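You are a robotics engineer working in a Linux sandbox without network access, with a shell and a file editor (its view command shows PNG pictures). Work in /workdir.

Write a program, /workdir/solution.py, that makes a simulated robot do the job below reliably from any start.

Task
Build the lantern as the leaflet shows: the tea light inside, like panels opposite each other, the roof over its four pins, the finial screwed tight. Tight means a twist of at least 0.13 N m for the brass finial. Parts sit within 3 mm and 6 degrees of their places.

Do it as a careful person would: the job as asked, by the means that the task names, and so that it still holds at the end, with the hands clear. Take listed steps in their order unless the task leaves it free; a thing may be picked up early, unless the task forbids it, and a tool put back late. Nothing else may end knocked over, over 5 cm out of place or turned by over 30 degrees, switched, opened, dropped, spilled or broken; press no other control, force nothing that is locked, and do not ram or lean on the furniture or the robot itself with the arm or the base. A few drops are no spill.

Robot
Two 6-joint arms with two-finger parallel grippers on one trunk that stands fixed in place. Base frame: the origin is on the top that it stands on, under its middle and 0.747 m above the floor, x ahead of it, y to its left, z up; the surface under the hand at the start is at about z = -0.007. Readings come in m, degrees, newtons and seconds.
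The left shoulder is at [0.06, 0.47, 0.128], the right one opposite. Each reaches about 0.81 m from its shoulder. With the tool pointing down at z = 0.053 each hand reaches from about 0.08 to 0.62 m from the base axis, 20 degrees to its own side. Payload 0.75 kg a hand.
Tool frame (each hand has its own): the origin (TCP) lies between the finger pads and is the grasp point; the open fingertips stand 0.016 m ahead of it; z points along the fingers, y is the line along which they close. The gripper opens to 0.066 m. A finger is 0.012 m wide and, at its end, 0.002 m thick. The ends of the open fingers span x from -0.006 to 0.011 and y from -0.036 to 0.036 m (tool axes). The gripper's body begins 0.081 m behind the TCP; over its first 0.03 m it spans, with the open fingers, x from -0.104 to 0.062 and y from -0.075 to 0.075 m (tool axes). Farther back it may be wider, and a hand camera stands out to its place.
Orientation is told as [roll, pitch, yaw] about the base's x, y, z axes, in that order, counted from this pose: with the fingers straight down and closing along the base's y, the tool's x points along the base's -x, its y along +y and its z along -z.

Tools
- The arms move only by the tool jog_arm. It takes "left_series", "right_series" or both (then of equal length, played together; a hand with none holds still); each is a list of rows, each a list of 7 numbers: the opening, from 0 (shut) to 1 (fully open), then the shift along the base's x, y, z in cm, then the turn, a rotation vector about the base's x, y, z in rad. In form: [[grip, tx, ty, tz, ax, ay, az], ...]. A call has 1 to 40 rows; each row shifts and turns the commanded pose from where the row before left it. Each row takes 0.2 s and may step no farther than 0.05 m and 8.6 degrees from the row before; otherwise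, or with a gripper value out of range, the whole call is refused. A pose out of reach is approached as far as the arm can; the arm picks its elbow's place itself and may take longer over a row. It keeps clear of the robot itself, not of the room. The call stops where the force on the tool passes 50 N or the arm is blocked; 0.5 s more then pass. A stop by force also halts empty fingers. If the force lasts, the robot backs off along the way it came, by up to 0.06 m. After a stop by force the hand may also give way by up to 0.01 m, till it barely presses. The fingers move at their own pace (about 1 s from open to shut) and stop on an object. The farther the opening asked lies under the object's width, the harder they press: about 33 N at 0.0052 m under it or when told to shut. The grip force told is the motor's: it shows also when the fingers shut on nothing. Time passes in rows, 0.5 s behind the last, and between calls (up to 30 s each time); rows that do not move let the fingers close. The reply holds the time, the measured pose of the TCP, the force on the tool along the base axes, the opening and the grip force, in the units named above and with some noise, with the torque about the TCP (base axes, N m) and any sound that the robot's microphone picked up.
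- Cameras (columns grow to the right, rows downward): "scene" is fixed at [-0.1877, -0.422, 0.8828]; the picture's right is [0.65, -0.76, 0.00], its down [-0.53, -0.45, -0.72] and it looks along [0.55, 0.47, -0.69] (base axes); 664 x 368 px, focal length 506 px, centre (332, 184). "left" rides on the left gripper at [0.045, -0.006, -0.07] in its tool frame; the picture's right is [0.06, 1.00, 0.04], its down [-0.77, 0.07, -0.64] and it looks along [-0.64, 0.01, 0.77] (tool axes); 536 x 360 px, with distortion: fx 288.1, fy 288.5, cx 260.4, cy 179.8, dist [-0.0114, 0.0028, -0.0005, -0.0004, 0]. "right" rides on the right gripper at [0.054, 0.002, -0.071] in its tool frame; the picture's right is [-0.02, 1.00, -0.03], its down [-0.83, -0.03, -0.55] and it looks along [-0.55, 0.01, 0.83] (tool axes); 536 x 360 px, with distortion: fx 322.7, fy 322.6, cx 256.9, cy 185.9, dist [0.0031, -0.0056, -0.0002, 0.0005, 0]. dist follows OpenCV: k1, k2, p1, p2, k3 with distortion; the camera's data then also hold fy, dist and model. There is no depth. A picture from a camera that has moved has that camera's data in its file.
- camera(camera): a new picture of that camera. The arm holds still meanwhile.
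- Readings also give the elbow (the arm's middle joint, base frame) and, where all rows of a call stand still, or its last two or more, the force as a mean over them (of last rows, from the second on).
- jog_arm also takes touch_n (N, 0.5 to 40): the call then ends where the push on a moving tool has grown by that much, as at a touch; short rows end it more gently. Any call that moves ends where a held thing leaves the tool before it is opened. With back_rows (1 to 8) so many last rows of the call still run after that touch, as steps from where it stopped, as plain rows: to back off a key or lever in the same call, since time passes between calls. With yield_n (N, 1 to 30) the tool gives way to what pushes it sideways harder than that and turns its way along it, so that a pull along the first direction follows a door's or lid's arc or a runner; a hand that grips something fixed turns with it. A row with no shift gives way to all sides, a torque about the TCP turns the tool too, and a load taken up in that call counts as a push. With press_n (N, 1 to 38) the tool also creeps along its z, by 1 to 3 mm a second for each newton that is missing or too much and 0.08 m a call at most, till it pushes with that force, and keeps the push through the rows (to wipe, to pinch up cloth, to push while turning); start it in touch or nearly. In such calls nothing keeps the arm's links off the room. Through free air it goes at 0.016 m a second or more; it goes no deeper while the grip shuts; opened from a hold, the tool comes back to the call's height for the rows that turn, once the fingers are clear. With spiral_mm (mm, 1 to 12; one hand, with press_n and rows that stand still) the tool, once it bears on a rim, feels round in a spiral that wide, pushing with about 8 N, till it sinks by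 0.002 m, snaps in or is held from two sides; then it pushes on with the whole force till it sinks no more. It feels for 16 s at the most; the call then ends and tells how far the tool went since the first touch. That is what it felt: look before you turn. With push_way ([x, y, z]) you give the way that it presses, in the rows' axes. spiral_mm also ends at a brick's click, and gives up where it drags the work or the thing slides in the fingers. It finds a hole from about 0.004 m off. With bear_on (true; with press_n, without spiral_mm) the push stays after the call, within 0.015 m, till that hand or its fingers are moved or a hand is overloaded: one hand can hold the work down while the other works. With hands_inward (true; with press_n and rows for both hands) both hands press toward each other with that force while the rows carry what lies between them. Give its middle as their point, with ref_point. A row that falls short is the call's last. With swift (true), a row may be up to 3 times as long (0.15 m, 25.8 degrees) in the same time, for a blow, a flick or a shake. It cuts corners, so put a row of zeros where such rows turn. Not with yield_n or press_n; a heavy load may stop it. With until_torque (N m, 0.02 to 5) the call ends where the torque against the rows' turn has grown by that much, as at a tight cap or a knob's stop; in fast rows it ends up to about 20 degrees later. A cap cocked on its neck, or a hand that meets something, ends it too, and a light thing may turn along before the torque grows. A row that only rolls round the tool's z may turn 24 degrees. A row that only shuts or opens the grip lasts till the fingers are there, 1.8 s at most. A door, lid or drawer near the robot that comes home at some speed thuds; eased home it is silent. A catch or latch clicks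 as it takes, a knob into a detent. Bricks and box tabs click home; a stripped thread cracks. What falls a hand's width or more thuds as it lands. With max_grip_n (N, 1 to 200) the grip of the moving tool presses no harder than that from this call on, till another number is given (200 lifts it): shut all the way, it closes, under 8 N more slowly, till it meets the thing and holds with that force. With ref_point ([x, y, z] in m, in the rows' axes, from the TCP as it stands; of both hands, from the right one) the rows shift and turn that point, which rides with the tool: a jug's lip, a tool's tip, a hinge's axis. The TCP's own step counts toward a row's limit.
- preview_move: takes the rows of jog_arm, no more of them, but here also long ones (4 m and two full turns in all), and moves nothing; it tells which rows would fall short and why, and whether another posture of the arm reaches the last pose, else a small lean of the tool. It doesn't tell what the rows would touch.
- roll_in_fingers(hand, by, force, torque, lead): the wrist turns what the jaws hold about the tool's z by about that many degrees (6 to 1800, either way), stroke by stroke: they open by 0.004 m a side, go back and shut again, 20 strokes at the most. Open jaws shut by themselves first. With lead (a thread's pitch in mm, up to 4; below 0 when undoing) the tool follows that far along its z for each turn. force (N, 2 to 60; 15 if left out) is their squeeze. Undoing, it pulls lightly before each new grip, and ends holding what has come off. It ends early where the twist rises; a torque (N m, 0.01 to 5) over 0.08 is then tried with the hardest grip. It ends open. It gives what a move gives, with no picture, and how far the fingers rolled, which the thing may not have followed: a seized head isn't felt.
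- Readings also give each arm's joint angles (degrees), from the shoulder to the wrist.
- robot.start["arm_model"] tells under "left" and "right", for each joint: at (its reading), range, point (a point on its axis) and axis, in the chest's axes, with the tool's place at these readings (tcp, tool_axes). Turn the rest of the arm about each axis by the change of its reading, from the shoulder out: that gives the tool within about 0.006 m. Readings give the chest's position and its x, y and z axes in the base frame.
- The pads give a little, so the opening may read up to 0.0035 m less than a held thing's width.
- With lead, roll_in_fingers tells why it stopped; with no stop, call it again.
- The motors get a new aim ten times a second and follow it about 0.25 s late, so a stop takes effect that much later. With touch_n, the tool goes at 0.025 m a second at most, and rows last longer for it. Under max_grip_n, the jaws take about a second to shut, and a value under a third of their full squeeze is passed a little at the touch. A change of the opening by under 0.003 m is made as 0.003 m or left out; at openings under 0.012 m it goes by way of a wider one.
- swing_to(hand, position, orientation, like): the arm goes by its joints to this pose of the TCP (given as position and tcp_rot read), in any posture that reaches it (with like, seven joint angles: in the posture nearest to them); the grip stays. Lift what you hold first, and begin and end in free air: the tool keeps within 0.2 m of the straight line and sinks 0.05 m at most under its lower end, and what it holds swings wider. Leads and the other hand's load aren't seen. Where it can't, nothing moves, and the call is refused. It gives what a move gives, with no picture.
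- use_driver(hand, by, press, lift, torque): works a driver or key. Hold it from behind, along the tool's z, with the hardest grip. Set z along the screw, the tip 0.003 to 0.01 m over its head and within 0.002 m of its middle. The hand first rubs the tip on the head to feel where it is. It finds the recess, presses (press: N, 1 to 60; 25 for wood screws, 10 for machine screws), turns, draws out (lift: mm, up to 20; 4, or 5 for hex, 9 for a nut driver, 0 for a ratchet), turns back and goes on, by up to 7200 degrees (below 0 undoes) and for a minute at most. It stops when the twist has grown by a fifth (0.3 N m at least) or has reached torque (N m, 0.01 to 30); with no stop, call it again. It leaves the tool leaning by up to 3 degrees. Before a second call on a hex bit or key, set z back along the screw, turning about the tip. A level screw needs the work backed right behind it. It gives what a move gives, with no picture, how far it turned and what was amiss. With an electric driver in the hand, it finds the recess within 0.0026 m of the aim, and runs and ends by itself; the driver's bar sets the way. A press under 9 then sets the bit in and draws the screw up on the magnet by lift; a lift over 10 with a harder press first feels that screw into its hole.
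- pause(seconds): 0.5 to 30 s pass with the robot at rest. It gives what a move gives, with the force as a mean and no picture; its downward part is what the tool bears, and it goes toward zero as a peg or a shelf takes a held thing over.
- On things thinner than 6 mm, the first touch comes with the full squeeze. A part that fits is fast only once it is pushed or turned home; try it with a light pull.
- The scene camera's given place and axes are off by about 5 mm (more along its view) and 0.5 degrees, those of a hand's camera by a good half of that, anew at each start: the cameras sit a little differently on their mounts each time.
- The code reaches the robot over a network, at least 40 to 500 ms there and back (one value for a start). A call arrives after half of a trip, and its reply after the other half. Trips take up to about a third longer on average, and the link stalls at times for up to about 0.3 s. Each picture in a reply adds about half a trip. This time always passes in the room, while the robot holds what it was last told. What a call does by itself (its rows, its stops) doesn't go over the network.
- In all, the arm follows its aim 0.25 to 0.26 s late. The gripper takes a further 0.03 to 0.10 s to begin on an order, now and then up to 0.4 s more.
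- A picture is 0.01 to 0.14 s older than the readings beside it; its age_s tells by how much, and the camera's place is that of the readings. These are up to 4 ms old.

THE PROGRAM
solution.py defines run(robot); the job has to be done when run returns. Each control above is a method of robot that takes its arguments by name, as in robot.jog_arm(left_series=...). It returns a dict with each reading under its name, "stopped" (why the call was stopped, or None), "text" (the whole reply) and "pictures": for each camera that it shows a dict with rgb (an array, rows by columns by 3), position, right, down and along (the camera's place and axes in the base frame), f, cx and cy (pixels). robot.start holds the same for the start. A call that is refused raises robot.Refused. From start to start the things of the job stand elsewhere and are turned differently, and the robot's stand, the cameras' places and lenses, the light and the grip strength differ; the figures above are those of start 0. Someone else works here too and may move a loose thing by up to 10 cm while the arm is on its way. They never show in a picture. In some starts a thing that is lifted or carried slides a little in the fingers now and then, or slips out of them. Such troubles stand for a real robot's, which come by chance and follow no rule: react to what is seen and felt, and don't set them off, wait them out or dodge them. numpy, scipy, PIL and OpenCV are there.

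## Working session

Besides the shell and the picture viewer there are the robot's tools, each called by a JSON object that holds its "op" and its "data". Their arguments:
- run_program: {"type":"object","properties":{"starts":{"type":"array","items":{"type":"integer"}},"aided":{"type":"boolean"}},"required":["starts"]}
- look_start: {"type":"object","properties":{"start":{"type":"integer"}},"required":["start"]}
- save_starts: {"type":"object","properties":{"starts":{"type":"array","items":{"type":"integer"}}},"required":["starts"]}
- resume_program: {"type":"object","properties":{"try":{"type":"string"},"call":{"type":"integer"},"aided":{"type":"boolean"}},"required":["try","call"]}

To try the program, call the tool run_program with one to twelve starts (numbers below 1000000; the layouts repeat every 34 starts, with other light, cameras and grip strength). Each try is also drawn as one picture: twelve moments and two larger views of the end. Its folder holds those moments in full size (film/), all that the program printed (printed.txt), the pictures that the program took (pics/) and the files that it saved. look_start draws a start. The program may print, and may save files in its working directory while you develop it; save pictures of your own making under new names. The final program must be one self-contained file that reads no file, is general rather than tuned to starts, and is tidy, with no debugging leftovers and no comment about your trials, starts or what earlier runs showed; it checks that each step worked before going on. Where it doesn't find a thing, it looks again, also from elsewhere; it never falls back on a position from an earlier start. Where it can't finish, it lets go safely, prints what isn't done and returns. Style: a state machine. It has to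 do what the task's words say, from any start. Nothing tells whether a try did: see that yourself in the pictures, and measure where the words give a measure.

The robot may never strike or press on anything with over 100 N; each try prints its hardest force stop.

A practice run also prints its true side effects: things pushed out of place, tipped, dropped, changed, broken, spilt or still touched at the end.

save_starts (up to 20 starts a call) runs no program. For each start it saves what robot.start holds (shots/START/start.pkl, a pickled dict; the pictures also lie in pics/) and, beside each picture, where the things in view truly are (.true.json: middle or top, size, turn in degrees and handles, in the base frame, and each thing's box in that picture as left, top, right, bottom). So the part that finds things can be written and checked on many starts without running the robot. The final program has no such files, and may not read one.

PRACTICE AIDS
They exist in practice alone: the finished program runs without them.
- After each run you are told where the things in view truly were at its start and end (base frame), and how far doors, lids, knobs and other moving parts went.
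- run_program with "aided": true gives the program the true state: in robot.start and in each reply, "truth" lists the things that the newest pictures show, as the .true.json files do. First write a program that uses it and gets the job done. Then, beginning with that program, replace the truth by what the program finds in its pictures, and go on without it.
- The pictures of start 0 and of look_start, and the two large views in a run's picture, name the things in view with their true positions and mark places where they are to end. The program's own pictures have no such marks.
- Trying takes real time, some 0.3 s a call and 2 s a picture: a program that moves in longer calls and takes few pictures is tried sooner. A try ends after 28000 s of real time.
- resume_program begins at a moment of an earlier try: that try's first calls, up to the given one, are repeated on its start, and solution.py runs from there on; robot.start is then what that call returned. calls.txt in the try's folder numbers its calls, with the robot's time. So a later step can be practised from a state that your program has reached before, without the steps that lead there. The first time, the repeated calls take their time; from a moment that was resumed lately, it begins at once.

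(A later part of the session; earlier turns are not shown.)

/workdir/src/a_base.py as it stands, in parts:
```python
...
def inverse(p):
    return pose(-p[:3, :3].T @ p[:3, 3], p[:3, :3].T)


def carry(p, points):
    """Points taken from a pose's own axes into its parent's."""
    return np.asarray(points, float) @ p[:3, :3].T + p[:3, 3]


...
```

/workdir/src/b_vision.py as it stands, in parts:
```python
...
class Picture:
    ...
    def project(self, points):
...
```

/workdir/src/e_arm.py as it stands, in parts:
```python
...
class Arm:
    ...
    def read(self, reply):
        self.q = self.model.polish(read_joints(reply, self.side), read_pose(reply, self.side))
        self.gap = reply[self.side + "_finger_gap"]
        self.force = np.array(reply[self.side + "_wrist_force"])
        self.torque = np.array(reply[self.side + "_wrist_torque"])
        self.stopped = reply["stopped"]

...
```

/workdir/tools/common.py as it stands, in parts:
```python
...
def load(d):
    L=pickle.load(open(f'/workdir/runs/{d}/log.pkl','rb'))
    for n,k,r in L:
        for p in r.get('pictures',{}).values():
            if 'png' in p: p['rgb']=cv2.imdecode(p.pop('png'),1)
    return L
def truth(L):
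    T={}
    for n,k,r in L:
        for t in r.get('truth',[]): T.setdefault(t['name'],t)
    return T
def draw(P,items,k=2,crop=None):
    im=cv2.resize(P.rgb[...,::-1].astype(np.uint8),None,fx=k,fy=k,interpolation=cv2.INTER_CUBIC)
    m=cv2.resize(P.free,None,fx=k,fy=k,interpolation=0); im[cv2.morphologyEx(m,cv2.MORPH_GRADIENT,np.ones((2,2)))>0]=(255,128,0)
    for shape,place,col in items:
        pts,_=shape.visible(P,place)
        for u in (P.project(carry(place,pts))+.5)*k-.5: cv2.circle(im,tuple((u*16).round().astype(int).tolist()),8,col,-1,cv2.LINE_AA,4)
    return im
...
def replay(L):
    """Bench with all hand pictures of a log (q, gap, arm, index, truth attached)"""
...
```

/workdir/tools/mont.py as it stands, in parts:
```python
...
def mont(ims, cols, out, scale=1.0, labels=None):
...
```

```bash
cd /workdir && cat src/f_world.py src/g_sight.py
```

```text
# ------------------------------------------------------------------- world

def ball_grid(xs, ys, zs, radius):
    return [(x, y, z, radius) for x, y, z in itertools.product(xs, ys, zs)]


def finger_balls():
    balls = ball_grid((-15, 0, 17), [16], [-47], 12) + ball_grid((-10, 10), [16], [-64], 12)
    for share in (0.02, 0.1, 0.2, 0.33, 0.5, 0.72, 1.0):
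        radius = 1 + 8.5 * share
        xs = np.linspace(-1.8 - 19 * share + radius, 8 + 10 * share - radius, 3)
        balls += ball_grid(xs, [1 + 13.5 * share], [16.2 - 51 * share], radius)
    return np.array(balls) * MM


FINGER_BALLS = finger_balls()
HAND_BALLS = MM * np.array(ball_grid((-6, 6), np.linspace(-64, 64, 9), [-86], 13.5)
                           + ball_grid((-23, 15), np.linspace(-70, 70, 9), [-96], 7)
                           + ball_grid((-92, -70), (-8, 8), [-114], 20)
                           + [(-48, 0, -124, 14), (54, 0, -83, 15), (32, 0, -86, 7),
                              (-10, 0, -120, 32), (-8, 0, -160, 38), (0, 0, -200, 40)])


def hand_balls(gap):
    """Centres and radii of balls that fill the hand, in the tool's axes."""
    finger = FINGER_BALLS + [0, gap / 2, 0, 0]
    return np.vstack([finger, finger * [1, -1, 1, 1], HAND_BALLS])


def carry_balls(place, balls):
    return np.c_[carry(place, balls[:, :3]), balls[:, 3]]


def link_balls(arm, q):
    points = arm.model.chain(q)[1]
    centres = np.vstack([np.linspace(points[1], points[2], 6), np.linspace(points[2], points[4], 7)[1:]])
    return np.c_[centres, np.full(len(centres), 0.045)]


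class Thing:
    """Something on the table or in a hand."""

    def __init__(self, kind, shape, place):
        self.kind, self.shape, self.place = kind, shape, place
        self.built = False


class Room:
    """What one arm has to keep clear of just now."""

    def __init__(self, arm, other, things):
        self.arm = arm
        solids = [carry_planes(thing.place, thing.shape.planes) for thing in things if thing is not arm.load]
        self.planes = np.concatenate(solids)
        self.balls = np.vstack([carry_balls(other.tool, hand_balls(other.gap)), link_balls(other, other.q)])
        self.body = hand_balls(arm.gap)
        if arm.load:
            cloud = carry(arm.hold, arm.load.shape.cloud())
            self.body = np.vstack([self.body, np.c_[cloud, np.zeros(len(cloud))]])

    def around(self, balls):
        """The least free space round some balls; the other arm gets an extra berth."""
        apart = cdist(self.balls[:, :3], balls[:, :3]) - self.balls[:, 3:] - 0.015
        return float((np.minimum(distances(self.planes, balls[:, :3]).min(0), apart.min(0)) - balls[:, 3]).min())

    def clearance(self, q, gap=None):
        body = self.body if gap is None else hand_balls(gap)
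        return self.around(np.vstack([carry_balls(self.arm.tool_at(q), body), link_balls(self.arm, q)[3:]]))

    def raised(self, q, height):
        """A posture with the same tool axes, higher up and as much nearer the shoulder as that takes."""
        tool = self.arm.tool_at(q)
        inward = unit((self.arm.model.shoulder - tool[:3, 3]) * [1, 1, 0])
        for pull in np.arange(0, 0.2, 0.02):
            found = self.arm.joints_for(shifted(tool, height * Z + pull * inward))
            if found is not None:
                return found
        return q

    def detours(self, start, goal):
        yield []
        for height in (0.05, 0.11):
            yield [self.raised((start + goal) / 2, height)]
            yield [self.raised(start, height), self.raised(goal, height)]
        for height in (0.04, 0.1):
            yield [self.raised(start, height), self.raised((start + goal) / 2, 0.16), self.raised(goal, height)]
            yield [self.raised(start, height), self.arm.home, self.raised(goal, height)]
        chance = np.random.default_rng(0)
        for _ in range(30):
            middle = self.raised((start + goal + self.arm.home) / 3 + chance.normal(0, 0.3, 6), 0.05)
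            if self.arm.model.margin(middle) > 3 and middle[4] > 0.3 and middle[2] > 0.4:
                yield [self.raised(start, chance.uniform(0, 0.1)), middle, self.raised(goal, chance.uniform(0, 0.1))]

    def route(self, goal, berth=0.03):
        """Postures that lead to a goal, with the full berth except near ends that have less."""
        start = self.arm.q
        ends = np.array([self.clearance(start), self.clearance(goal)])
        best, chosen = -np.inf, None
        for vias in self.detours(start, goal):
            path = self.arm.through([start, *vias, goal], 0.015)
            spare = np.inf
            for k, q in enumerate(path):
                needed = min(berth, *(ends - 0.004 + 0.002 * np.array([k + 1, len(path) - 1 - k])))
                spare = min(spare, self.clearance(q) - needed)
                if spare < best:
                    break
            if spare > best:
                best, chosen = spare, [start, *vias, goal]
            if best >= 0:
                break
        if best < -0.4 * max(0.005, min(berth, *ends)):
            raise Trouble(f"no free way for the {self.arm.side} arm")
        return chosen


def block(outline, low, high, place=np.eye(4)):
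    shape = Shape(None)
    shape.solid(outline, low, high)
    return Thing("fixture", shape, place)


def trunk():
    return [block(circle(65), -50, 40), block(circle(40, centre=(-10, 0)), -50, 900)]


def unseen_table():
    """Everything that might stand on the table, as one block, and the leaflet behind it."""
    return [block(box(120, 900, -1200, 1200), -50, 135), block(box(-400, 900, -1200, 1200), -50, 10),
            block(box(520, 900, -1200, 400), -50, 275)]


def furniture(board, scale):
    """The table, the mat, the leaflet and the neighbouring job, placed from the frame's holders."""
    upright = board @ pose(axes=about(X, 90))
    return [block(box(-900, 900, -1500, 1500), -60, -8.5, board),
            block(box(-143, 143, -375, 375) * scale, -9, 0, board),
            block([(160, -9), (400, -9), (400, 270), (270, 270)], -270, 270, upright),
            block([(110, -9), (400, -9), (400, 270), (220, 270)], 500, 1200, upright),
            block(box(400, 900, -1500, 1500), -9, 1500, board)]
# ------------------------------------------------------------------- sight

def spread_of(metres, degrees):
    return np.diag(np.r_[np.resize(metres, 3), np.radians(np.resize(degrees, 3))] ** 2)


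def view_spread(seen, metres, degrees):
    """How uncertain a thing's pose in a picture is, in its own axes, for a given doubt about the camera."""
    back = inverse(seen)
    lever = np.block([[back[:3, :3], np.cross(back[:3, 3], back[:3, :3].T).T], [np.zeros((3, 3)), back[:3, :3]]])
    return lever @ spread_of(metres, degrees) @ lever.T


def view_pose(arm, target, yaw, dip, distance, roll=0.0):
    """The tool pose from which the camera looks at a target along yaw, dip degrees below the level."""
    sight = about(Y, 7) @ unit(arm.mount[:3, 2] * [1, 0, 1])
    axes = hand_axes(yaw, 90 - dip - np.degrees(np.arctan2(-sight[0], sight[2]))) @ about(sight, roll)
    return pose(target - axes @ (sight * distance + arm.mount[:3, 3]), axes)


def spread_out(postures, count, start):
    """So many postures as unlike each other as can be, in an order that keeps the way short."""
    postures = np.array(postures)
    chosen = [int(cdist([start], postures).argmin())]
    while len(chosen) < min(count, len(postures)):
        chosen.append(int(cdist(postures[chosen] * [3, 2, 2, 1, 1, 0.6], postures * [3, 2, 2, 1, 1, 0.6]).min(0).argmax()))
    order = [chosen.pop(0)]
    while chosen:
        order.append(chosen.pop(int(cdist(postures[order[-1:]], postures[chosen]).argmin())))
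    return postures[order]


class Bench:
    """The two arms and what they know of the table."""

    def __init__(self, robot):
        self.robot = robot
        self.arms = self.left, self.right = [Arm(robot, "left"), Arm(robot, "right")]
        self.fixtures = trunk() + unseen_table()
        self.parts = []
        self.frame = None
        self.scale = 1.0
        self.chance = np.random.default_rng(0)

    def other(self, arm):
        return self.right if arm is self.left else self.left

    def room(self, arm, without=()):
        return Room(arm, self.other(arm), [t for t in self.fixtures + self.parts if t not in without])

    def travel(self, arm, q):
        arm.follow(arm.through(self.room(arm).route(q), 0.03 if arm.load else 0.042))

    def park(self, arm):
        if np.abs(arm.q - arm.home).max() > 0.1:
            self.travel(arm, arm.home)

    def bearing(self, arm, point):
        return heading(point - arm.model.shoulder)

    def viewpoints(self, arm, target, count, yaws, dips, ranges, rolls, berth=0.04, slack=0.025):
        """Free postures that look at a target, drawn from the given spans."""
        room, found = self.room(arm), []
        for _ in range(40 * count):
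            values = [self.chance.uniform(*span) for span in (yaws, dips, ranges, rolls)]
            q = arm.joints_for(view_pose(arm, target, *values), slack)
            if q is not None and q[4] > 0.45 and room.clearance(q) > berth:
                found.append(q)
                if len(found) == count:
                    break
        return found

    def search_frame(self, picture):
        """The best match of the frame anywhere in front of the robot, in one picture."""
        fits = []
        for x, y in itertools.product((0.24, 0.33, 0.42), (-0.12, -0.02, 0.08, 0.18)):
            guess = inverse(picture.place) @ pose((x, y, 0.004))
            spread = view_spread(guess, 0.01, 3) + spread_of((0.05, 0.05, 0.005), (0.1, 0.1, 10))
            fits.append(Fit(picture, FRAME, guess, spread).slide(70, (-10, 0, 10)).hug((14, 10, 7, 5, 3)).sharpen())
        best = max(fits, key=lambda fit: fit.support * min(fit.count, 600))
        return best if best.support > 0.55 and best.count > 400 else None

    def find_frame(self):
        for y, arm in itertools.product((0.03, -0.08, 0.14), self.arms):
            target = np.array([0.33, y, 0.05])
            self.park(self.other(arm))
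            bearing = self.bearing(arm, target)
            for q in self.viewpoints(arm, target, 1, (bearing - 10, bearing + 10), (50, 58), (0.32, 0.36), (0, 0)):
                self.travel(arm, q)
                fit = self.search_frame(arm.look())
                if fit:
                    place = fit.picture.place @ fit.place
                    return pose((*place[:2, 3], 0.004), about(Z, wrap(heading(place[:3, 0]), 90)))
        raise Trouble("the frame is nowhere to be seen")

    def calibrate_arm(self, arm, calibration):
        self.park(self.other(arm))
        target = carry(calibration.frame(), 0.06 * Z)
        bearing = self.bearing(arm, target)
        postures = self.viewpoints(arm, target, 120, (bearing - 80, bearing + 80), (30, 88), (0.2, 0.3), (-100, 100))
        pictures, fits = [], []
        for q in spread_out(postures, 14, arm.q):
            self.travel(arm, q)
            picture = arm.look()
            pictures.append((picture, arm.gap))
            guess = calibration.expected(arm, picture.q)
            fit = Fit(picture, FRAME, guess, view_spread(guess, 0.015, 4))
            if len(fits) < 6:
                fit.slide(70, (-5, 0, 5))
            if fit.hug().sharpen().support > 0.55 and fit.count > 300:
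                fits.append(fit)
                calibration.add(fit)
                calibration.solve(1)
        if len(fits) < 8:
            raise Trouble(f"the {arm.side} camera saw too little of the frame")
        arm.mount = fit_mount(pictures[::2], arm.told_mount)[0]

    def calibrate(self):
        for arm in self.arms:
            arm.mount = fit_mount([(Picture(self.robot.start["pictures"][arm.side]), arm.gap)], arm.told_mount)[0]
        calibration = Calibration(self.arms, self.find_frame())
        for arm in self.arms:
            self.calibrate_arm(arm, calibration)
        self.residual = calibration.solve(3)
        self.scale = 1 + calibration.values[4]
        self.board = calibration.frame()
        self.frame = Thing("frame", FRAME.moved(np.eye(4), self.scale), self.board)
        self.parts = [self.frame]

    def scan(self, arm, target, turns, dips, ranges, berth=0.03):
        """Pictures of a spot from several sides, counted from the arm's own bearing."""
        pictures = []
        for offset in turns:
            yaw = self.bearing(arm, target) + offset
            postures = self.viewpoints(arm, target, 6, (yaw - 15, yaw + 15), dips, ranges, (-60, 60), berth)
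            if postures:
                self.travel(arm, min(postures, key=lambda q: norm(q - arm.q)))
                pictures.append(arm.look())
        return pictures
```

```bash
cd /workdir && cat tools/common.py exp/e4.py exp/logger.py tools/build.py tools/mont.py; ls runs | tail -15; ls runs/013_start2 runs/013_start2/pics | head -30
```

```text
import sys,pickle,glob,json,time
sys.path.insert(0,'/workdir/tools')
from mont import mont
for _f in sorted(glob.glob('/workdir/src/*.py')): exec(compile(open(_f).read(),_f,'exec'))
np.set_printoptions(precision=2,suppress=True,linewidth=170)
def load(d):
    L=pickle.load(open(f'/workdir/runs/{d}/log.pkl','rb'))
    for n,k,r in L:
        for p in r.get('pictures',{}).values():
            if 'png' in p: p['rgb']=cv2.imdecode(p.pop('png'),1)
    return L
def truth(L):
    T={}
    for n,k,r in L:
        for t in r.get('truth',[]): T.setdefault(t['name'],t)
    return T
def draw(P,items,k=2,crop=None):
    im=cv2.resize(P.rgb[...,::-1].astype(np.uint8),None,fx=k,fy=k,interpolation=cv2.INTER_CUBIC)
    m=cv2.resize(P.free,None,fx=k,fy=k,interpolation=0); im[cv2.morphologyEx(m,cv2.MORPH_GRADIENT,np.ones((2,2)))>0]=(255,128,0)
    for shape,place,col in items:
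        pts,_=shape.visible(P,place)
        for u in (P.project(carry(place,pts))+.5)*k-.5: cv2.circle(im,tuple((u*16).round().astype(int).tolist()),8,col,-1,cv2.LINE_AA,4)
    return im
import inspect
from scipy.spatial import cKDTree
def refine_shape(fn,R,fixed=(),iters=4,par=None,reaches=(3,2,1.5),spread=None,free=None):
    par=par or {k:v.default for k,v in inspect.signature(fn).parameters.items() if isinstance(v.default,float)}
    names=[k for k in par if k not in fixed and (free is None or k in free)]
    for it in range(iters):
        S=fn(**par); tree=cKDTree(S.edges[:,:3])
        D=np.array([(fn(**{**par,k:par[k]+1e-5}).edges[:,:3]-S.edges[:,:3])/1e-5 for k in names])
        H=np.eye(len(names))*1.0;g=np.zeros(len(names));sup=[];md=[]
        for a in R:
            f=Fit(a['P'],S,a['place'],np.diag(np.r_[[.02]*3,[.07]*3]**2) if spread is None else spread).sharpen(reaches); a['P'].maps={}
            if f.count<8: continue
            a['place']=f.place;a['info']=f.information;a['sup']=f.support
            pts,nr,tg,tr,miss=f.matches; idx=tree.query(pts)[1]
            Jp=edge_jacobian(a['P'],f.place,pts,nr); J=(D[:,idx]*Jp[None,:,:3]).sum(2).T
            w=tr/(1+(miss/(.3*reaches[-1]))**2)
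            A=Jp.T@(Jp*w[:,None])+f.prior;B=J.T@(Jp*w[:,None]);b=Jp.T@(w*miss)
            H+=J.T@(J*w[:,None])-B@np.linalg.solve(A,B.T);g+=J.T@(w*miss)-B@np.linalg.solve(A,b);sup.append(f.support);md.append(np.median(np.abs(miss[tr>.2])))
        for k,d in zip(names,np.linalg.solve(H,g)): par[k]+=1.3*d
    print('sup %.3f med %.3f'%(np.mean(sup),np.mean(md)),', '.join(f'{k}={v:.2f}' for k,v in par.items()))
    return par
def aims(L,side):
    """(index, aim joints after each row, q after call)"""
    S=L[0][2]; K=Kinematics(S,side); C=read_pose(S,side); out=[]
    for i,(n,k,r) in enumerate(L):
        if n=='jog_arm' and side+'_series' in k:
            A=[]
            for row in k[side+'_series']:
                C=stepped(C,np.array(row[1:4])/100,row[4:]); A.append(K.solve(C))
            q=K.polish(read_joints(r,side),read_pose(r,side))
            out.append((i,A,q,r))
    return out
def plot(series,out,h=150,w=1800):
    ims=[]
    for name,ys in series:
        ys=np.atleast_2d(ys); im=np.full((h,w,3),255,np.uint8); lo,hi=np.nanmin(ys),np.nanmax(ys)
        for y,c in zip(ys,[(0,0,220),(0,150,0),(220,0,0),(0,0,0),(200,0,200),(0,160,200)]):
            p=np.c_[np.linspace(5,w-5,len(y)),(hi-y)/(hi-lo+1e-12)*(h-10)+5].astype(np.int32)
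            cv2.polylines(im,[p],False,c,1,cv2.LINE_AA)
            for u in p: cv2.circle(im,tuple(u.tolist()),1,c,-1)
        cv2.putText(im,f'{name} {lo:.2f}..{hi:.2f}',(3,12),0,.45,(0,0,0)); im[-1]=0; ims.append(im)
    cv2.imwrite(out,np.vstack(ims))
class FakeRobot:
    def __init__(s,L): s.start=L[0][2]
def replay(L):
    """Bench with all hand pictures of a log (q, gap, arm, index, truth attached)"""
    B=Bench(FakeRobot(L)); out=[]
    for i,(n,k,r) in enumerate(L):
        if 'left_position' in r:
            for a in B.arms: a.read(r)
        if n=='note' and k['tag']=='calib':
            for a,e,m in zip(B.arms,k['errors'],k['mounts']): a.errors,a.mount=e,m
            B.board,B.scale=k['board'],k['scale']; B.calib_index=i
        if n=='camera' and k['camera']!='scene':
            a=getattr(B,k['camera']); P=Picture(r['pictures'][a.side]); P.q,P.gap,P.arm,P.index,P.truth=a.q,a.gap,a,i,r.get('truth',[]); P.qs=[b.q for b in B.arms];P.gaps=[b.gap for b in B.arms]; out.append(P)
    for P in out: P.place=P.arm.tool_at(P.q)@P.arm.mount; mask_fingers(P,P.arm.mount,P.gap)
    return B,out
def run(robot):
    np.set_printoptions(precision=2,suppress=True,linewidth=170)
    B=Bench(robot); B.calibrate()
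    print('res %.2f W %.1f'%(B.residual,116*B.scale),B.board[:3,3]*1000)
    robot.note('calib',errors=[a.errors for a in B.arms],mounts=[a.mount for a in B.arms],board=B.board,scale=B.scale)
    for a in B.arms[::-1]:
        B.park(B.other(a)); robot.note('survey',side=a.side)
        for y,turns in ((0.15,(-45,0,45)),(0.3,(45,0,-45))):
            B.scan(a,carry(B.board,(-0.01,a.sign*y,0.03)),turns,(58,72),(.3,.34))
    T={}
    for n,k,r in robot.log:
        for t in r.get('truth',[]): T[t['name'],round(t['centre'][0]*20) if 'panel' in t['name'] or 'candle' in t['name'] else 0,round(t['centre'][1]*20) if 'panel' in t['name'] or 'candle' in t['name'] else 0]=t
    B.fixtures=trunk()+furniture(B.board,B.scale)
    for t in T.values():
        if any(w in t['name'] for w in ('panel','candle','roof','light','finial')):
            s=np.array(t['size'])*500; B.fixtures.append(block(box(-s[0],s[0],-s[1],s[1]),0,t['foot_top_z'][1]*1000,pose((*t['centre'][:2],0),about(Z,t['yaw']))))
    for a,names in ((B.left,('panel',)),(B.right,('roof','light','finial'))):
        B.park(B.other(a))
        for t in T.values():
            if any(w in t['name'] for w in names):
                robot.note('close',thing=t)
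                B.scan(a,np.array(t['centre']),(-55,0,55),(45,70),(.17,.2) if t['size'][0]>.06 else (.14,.16),.02)
    a=B.right
    for c in [(-47,-47),(47,-47)]:
        robot.note('post'); B.scan(a,carry(B.board,np.array([*c,112])*MM*B.scale),(-60,0,60),(60,88),(.085,.12),.008)
    B.park(a); a=B.left; s=[]
    for lean in (25,35):
        goal=pose(B.board[:3,3]+[-0.047,0,0.21],hand_axes(-90,lean)); B.travel(a,a.joints_for(goal)); n=len(robot.log)
        pt=carry(inverse(goal),goal[:3,3]-0.09*Z); ok=a.align(goal,pt,.0005); n=len(robot.log)-n
        a.glide(-.003*Z,-.003*Z); s.append((ok,n,((carry(a.tool,pt)-carry(goal,pt))*1000).round(1).tolist()))
    print(s)


import pickle, time as _time, traceback
class Logger:
    def __init__(s, robot):
        s._r = robot; s.start = robot.start; s.Refused = robot.Refused
        s.log = [('start', {}, s._slim(robot.start))]
    def _slim(s, r):
        r = dict(r)
        r['pictures'] = {k: {**{a: b for a, b in v.items() if a != 'rgb'}, 'png': cv2.imencode('.png', v['rgb'])[1]} for k, v in r.get('pictures', {}).items()}
        return r
    def note(s, tag, **k): s.log.append(('note', dict(tag=tag, **k), {}))
    def __getattr__(s, n):
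        f = getattr(s._r, n)
        def g(**k):
            r = f(**k); s.log.append((n, k, r)); return r
        return g
    def save(s):
        pickle.dump([s.log[0]] + [(n, k, s._slim(r)) for n, k, r in s.log[1:]], open('log.pkl', 'wb'))
_run = run
def run(robot):
    r = Logger(robot)
    try: _run(r)
    except Exception: traceback.print_exc(); print(traceback.format_exc()[-600:])
    finally: r.save()
import sys,glob
files=sys.argv[1:]
open('/workdir/solution.py','w').write('\n\n'.join(open(f).read().strip('\n')+'\n' for f in files))
import cv2, numpy as np, sys
def mont(ims, cols, out, scale=1.0, labels=None):
    ims=[cv2.resize(i,None,fx=scale,fy=scale,interpolation=cv2.INTER_CUBIC if scale>1 else cv2.INTER_AREA) if scale!=1 else i.copy() for i in ims]
    h=max(i.shape[0] for i in ims); w=max(i.shape[1] for i in ims)
    rows=(len(ims)+cols-1)//cols
    M=np.zeros((rows*h,cols*w,3),np.uint8)
    for k,i in enumerate(ims):
        if i.ndim==2: i=cv2.cvtColor(i,cv2.COLOR_GRAY2BGR)
        if labels: 
            cv2.putText(i,str(labels[k]),(3,14),0,0.5,(0,0,0),3);cv2.putText(i,str(labels[k]),(3,14),0,0.5,(0,255,255),1)
        M[(k//cols)*h:(k//cols)*h+i.shape[0],(k%cols)*w:(k%cols)*w+i.shape[1]]=i
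    cv2.imwrite(out,M)
if __name__=='__main__':
    out,cols,scale=sys.argv[1],int(sys.argv[2]),float(sys.argv[3])
    mont([cv2.imread(f) for f in sys.argv[4:]],cols,out,scale,[f.split('/')[-1][:-4] for f in sys.argv[4:]])
008_start10
009_start10
010_start10
011_start10
012_start0
013_start11
013_start13
013_start19
013_start2
013_start22
013_start25
013_start29
013_start31
013_start5
013_start8
runs/013_start2:
calls.txt
film
film.png
log.pkl
pics
printed.txt
solution.py

runs/013_start2/pics:
000_left.json
000_left.png
000_right.json
000_right.png
000_scene.json
000_scene.png
004_left.json
004_left.png
006_left.json
006_left.png
008_left.json
008_left.png
011_left.json
011_left.png
013_left.json
013_left.png
015_left.json
015_left.png
018_left.json
018_left.png
```

```bash
cd /workdir && cat shots/0/pics/*scene*.true.json | python3 -c "
import json,sys
d=json.load(sys.stdin)
for t in (d if isinstance(d,list) else d.get('things',d)): print(t)
" | cut -c1-400
```

```text
{'name': 'battery tea light', 'centre': [0.287, -0.042, 0.02], 'size': [0.037, 0.037, 0.036], 'yaw': -29.0, 'tilt': 0, 'foot_top_z': [0.002, 0.038], 'box': [334, 274, 352, 293]}
{'name': 'fir panel', 'centre': [0.333, 0.231, 0.05], 'size': [0.088, 0.004, 0.098], 'yaw': 86.0, 'tilt': 0, 'foot_top_z': [0.002, 0.099], 'box': [250, 173, 279, 219]}
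{'name': 'fir panel', 'centre': [0.461, 0.222, 0.05], 'size': [0.088, 0.004, 0.098], 'yaw': 86.0, 'tilt': 0, 'foot_top_z': [0.002, 0.099], 'box': [291, 147, 319, 191]}
{'name': 'star panel', 'centre': [0.342, 0.363, 0.05], 'size': [0.088, 0.004, 0.098], 'yaw': 86.0, 'tilt': 0, 'foot_top_z': [0.002, 0.099], 'box': [216, 147, 244, 191]}
{'name': 'star panel', 'centre': [0.454, 0.357, 0.05], 'size': [0.088, 0.004, 0.098], 'yaw': 83.0, 'tilt': 0, 'foot_top_z': [0.002, 0.099], 'box': [252, 126, 277, 171]}
{'name': 'lantern roof', 'centre': [0.412, -0.237, 0.023], 'size': [0.124, 0.124, 0.042], 'yaw': 171.0, 'tilt': 0, 'foot_top_z': [0.002, 0.044], 'box': [412, 263, 498, 337]}
{'name': 'brass finial', 'centre': [0.257, 0.086, 0.015], 'size': [0.027, 0.027, 0.035], 'yaw': 39.0, 'tilt': 90, 'foot_top_z': [0.002, 0.028], 'box': [282, 252, 295, 269]}
{'name': 'beeswax candle', 'centre': [0.381, -0.416, 0.048], 'size': [0.02, 0.02, 0.092], 'yaw': -148.0, 'tilt': 0, 'foot_top_z': [0.002, 0.093], 'box': [526, 336, 548, 366]}
{'name': 'beeswax candle', 'centre': [0.458, -0.515, 0.048], 'size': [0.02, 0.02, 0.092], 'yaw': -61.0, 'tilt': 0, 'foot_top_z': [0.002, 0.093]}
{'name': 'beeswax candle', 'centre': [0.479, -0.398, 0.048], 'size': [0.02, 0.02, 0.092], 'yaw': -134.0, 'tilt': 0, 'foot_top_z': [0.002, 0.093], 'box': [539, 294, 562, 326]}
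{'name': 'brass candle cup', 'centre': [0.353, -0.481, 0.019], 'size': [0.041, 0.041, 0.034], 'yaw': -64.0, 'tilt': 0, 'foot_top_z': [0.002, 0.036]}
{'name': 'beeswax candle', 'centre': [0.463, -0.591, 0.048], 'size': [0.02, 0.02, 0.092], 'yaw': -70.0, 'tilt': 0, 'foot_top_z': [0.002, 0.093]}
{'name': 'advent ring', 'centre': [0.32, -0.738, 0.017], 'size': [0.288, 0.288, 0.031], 'yaw': -94.0, 'tilt': 0, 'foot_top_z': [0.002, 0.033]}
{'name': 'advent board', 'centre': [0.32, -0.739, 0.006], 'size': [0.757, 0.289, 0.027], 'yaw': -94.0, 'tilt': 0, 'foot_top_z': [-0.007, 0.02], 'box': [488, 311, 571, 368]}
{'name': 'advent leaflet', 'centre': [0.583, -0.756, 0.125], 'size': [0.42, 0.193, 0.265], 'yaw': -94.0, 'tilt': 0, 'foot_top_z': [-0.007, 0.258], 'box': [631, 322, 664, 368]}
{'name': 'lantern frame', 'centre': [0.375, 0.055, 0.064], 'size': [0.116, 0.116, 0.124], 'yaw': -94.0, 'tilt': 0, 'foot_top_z': [0.002, 0.126], 'box': [298, 177, 371, 265]}
```

View /workdir/start0/pics/000_scene.png

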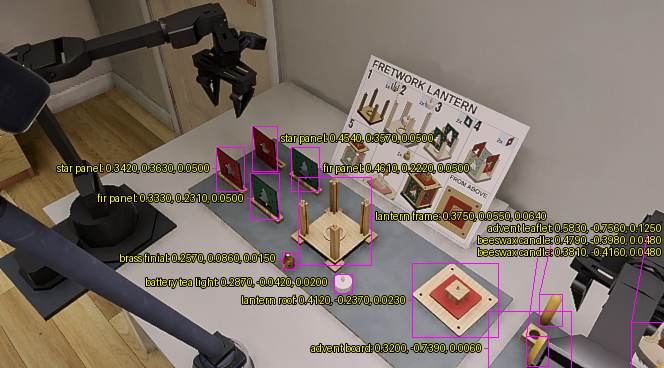

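```bash
cd /workdir && mkdir -p view && rm -f view/* && cat >> tools/common.py <<'EOF'
RUNS13=[f'013_start{k}' for k in (2,5,8,11,13,19,22,25,29,31)]
def sections(d):
    """Bench and a list of (note, pictures)"""
    L=load(d); B,Ps=replay(L); notes=[(i,k) for i,(n,k,r) in enumerate(L) if n=='note']+[(len(L),None)]
    B.T=truth(L); B.offset=B.board[:3,3]-np.r_[B.T['lantern frame']['centre'][:2],B.T['lantern frame']['foot_top_z'][0]] if B.T else 0
    return B,[(k,[P for P in Ps if i<P.index<j]) for (i,k),(j,_) in zip(notes,notes[1:])]
def crop(im,P,point,r,k):
    u=P.project(carry(inverse(P.place),point)); return cv2.getRectSubPix(im,(int(2*r*k),int(2*r*k)),tuple(((u+.5)*k-.5).tolist()))
EOF
cat > /tmp/a.py <<'EOF'
exec(open('/workdir/tools/common.py').read())
ims=[]
for d in RUNS13[:2]:
    B,S=sections(d)
    for k,Ps in S:
        if k['tag']=='close' and 'panel' in k['thing']['name']:
            for P in Ps[::2]: ims.append(crop(draw(P,[],2),P,np.array(k['thing']['centre'])+B.offset,110,2))
mont(ims,4,'view/a.png')
EOF
python3 /tmp/a.py
```

```text
(no output)
```

View /workdir/view/a.png

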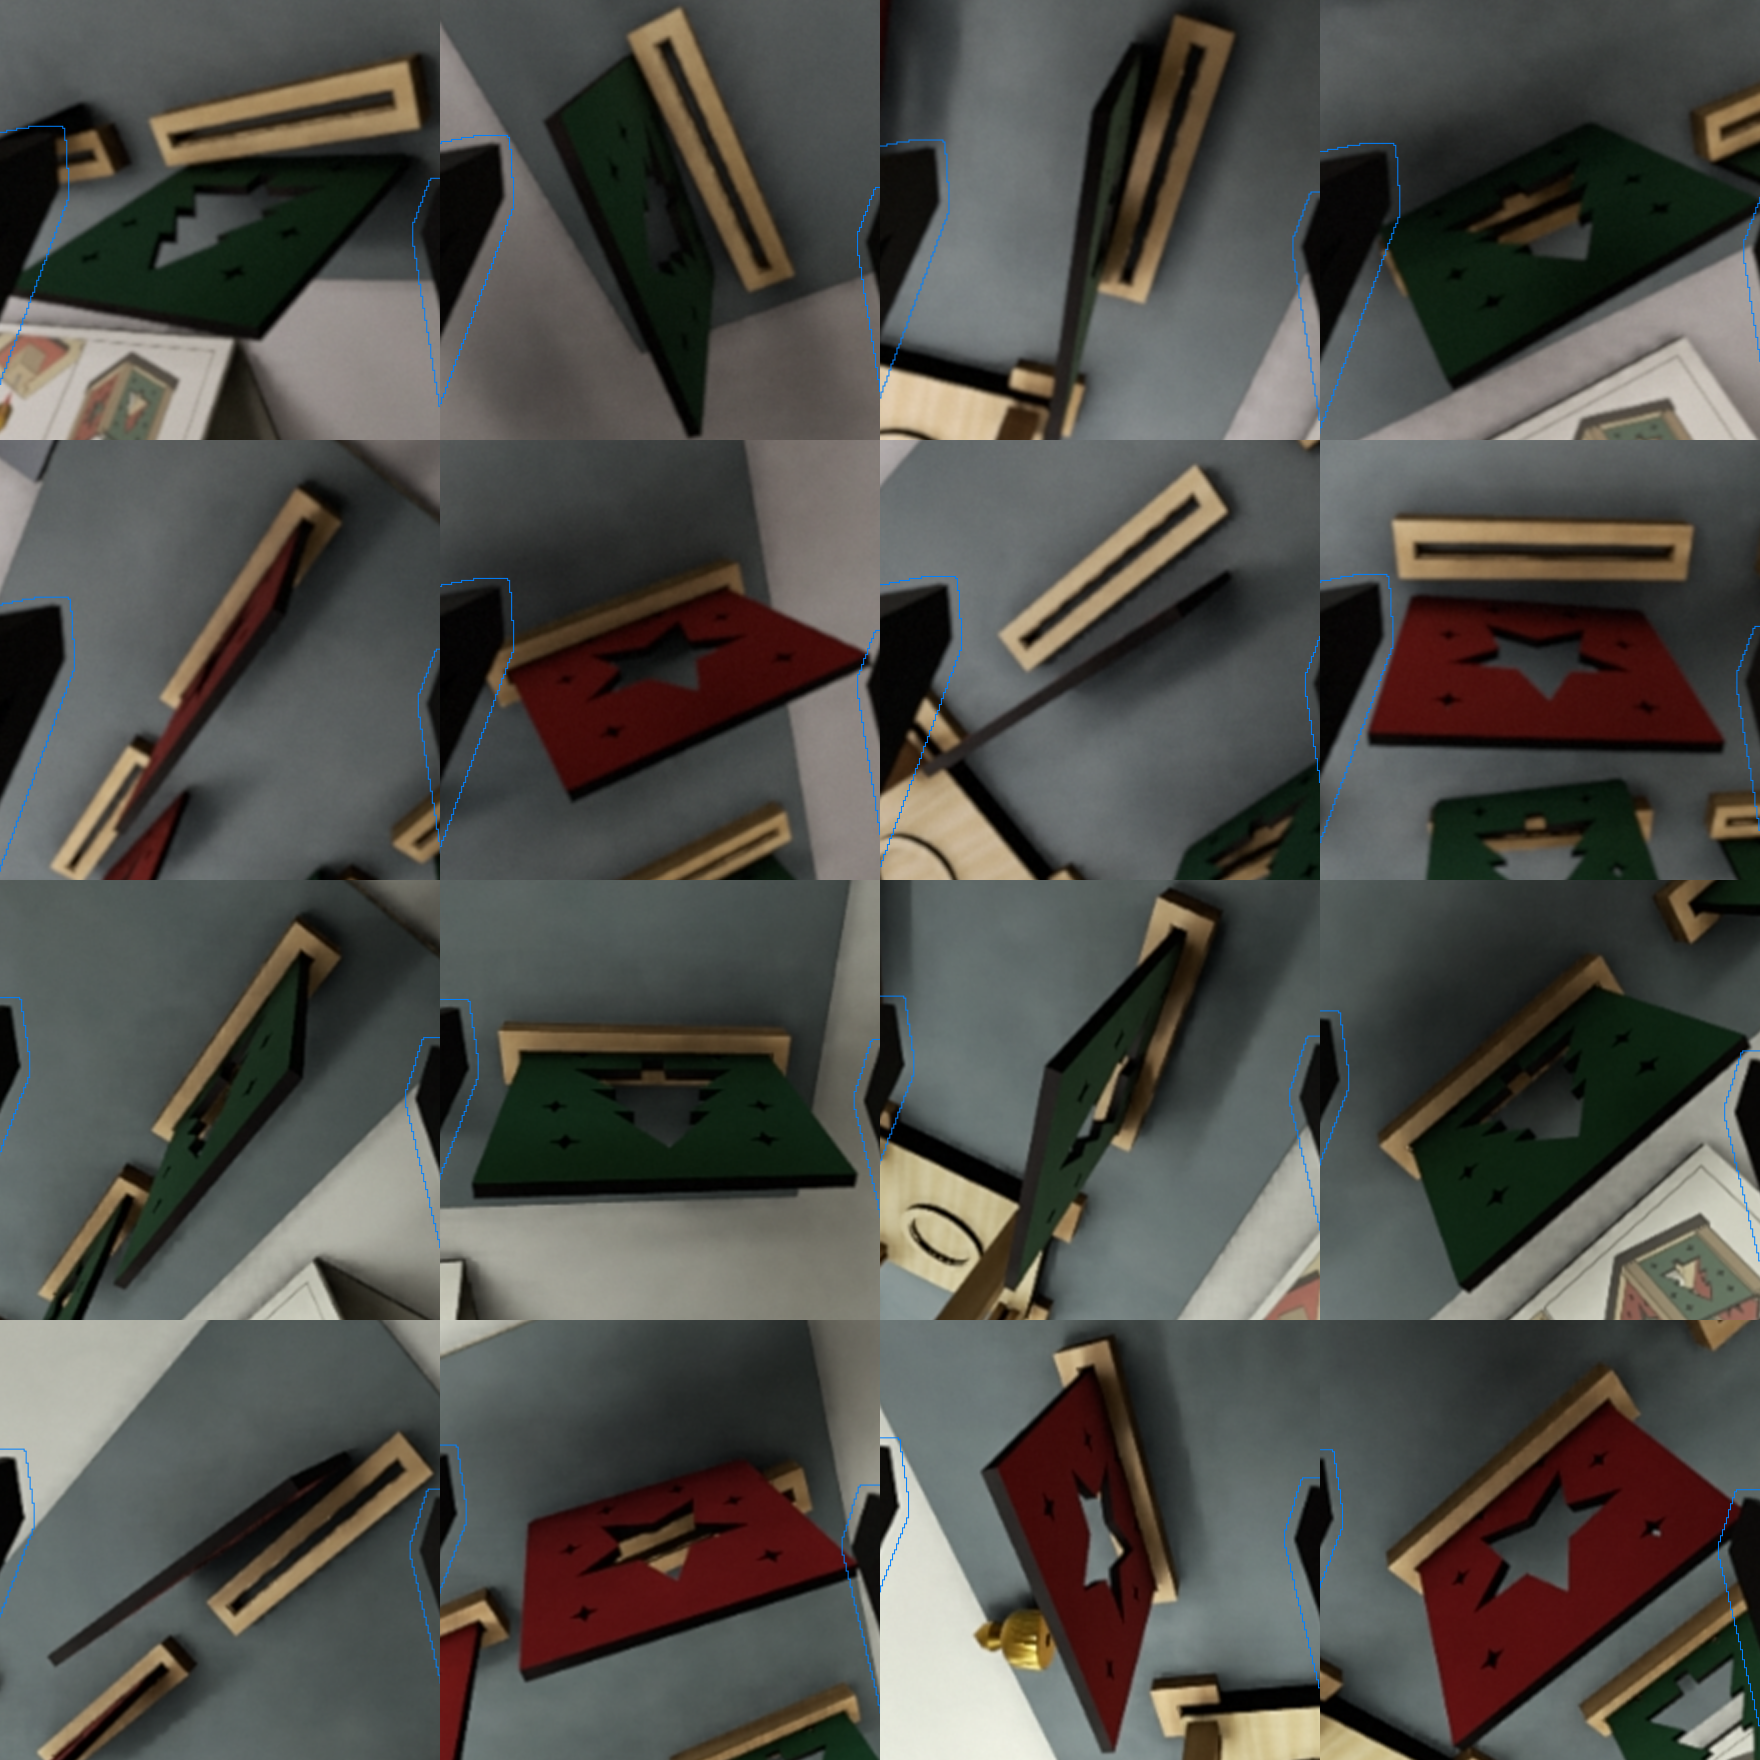

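```bash
cd /workdir && rm -f view/* && cat > /tmp/a.py <<'EOF'
exec(open('/workdir/tools/common.py').read())
ims=[];ims2=[]
for d in RUNS13[:8]:
    B,S=sections(d)
    for w in ('light','finial'):
      for k,Ps in S:
        if k['tag']=='close' and w in k['thing']['name']:
            for P in Ps: ims.append(crop(draw(P,[],2),P,np.array(k['thing']['centre'])+B.offset,56,2))
    for k,Ps in S:
        if k['tag']=='close' and 'roof' in k['thing']['name']:
            for P in Ps[:1]: ims2.append(crop(draw(P,[],2),P,np.array(k['thing']['centre'])+B.offset,135,2))
mont(ims,8,'view/a.png');mont(ims2[:6],3,'view/b.png')
EOF
python3 /tmp/a.py
```

```text
(no output)
```

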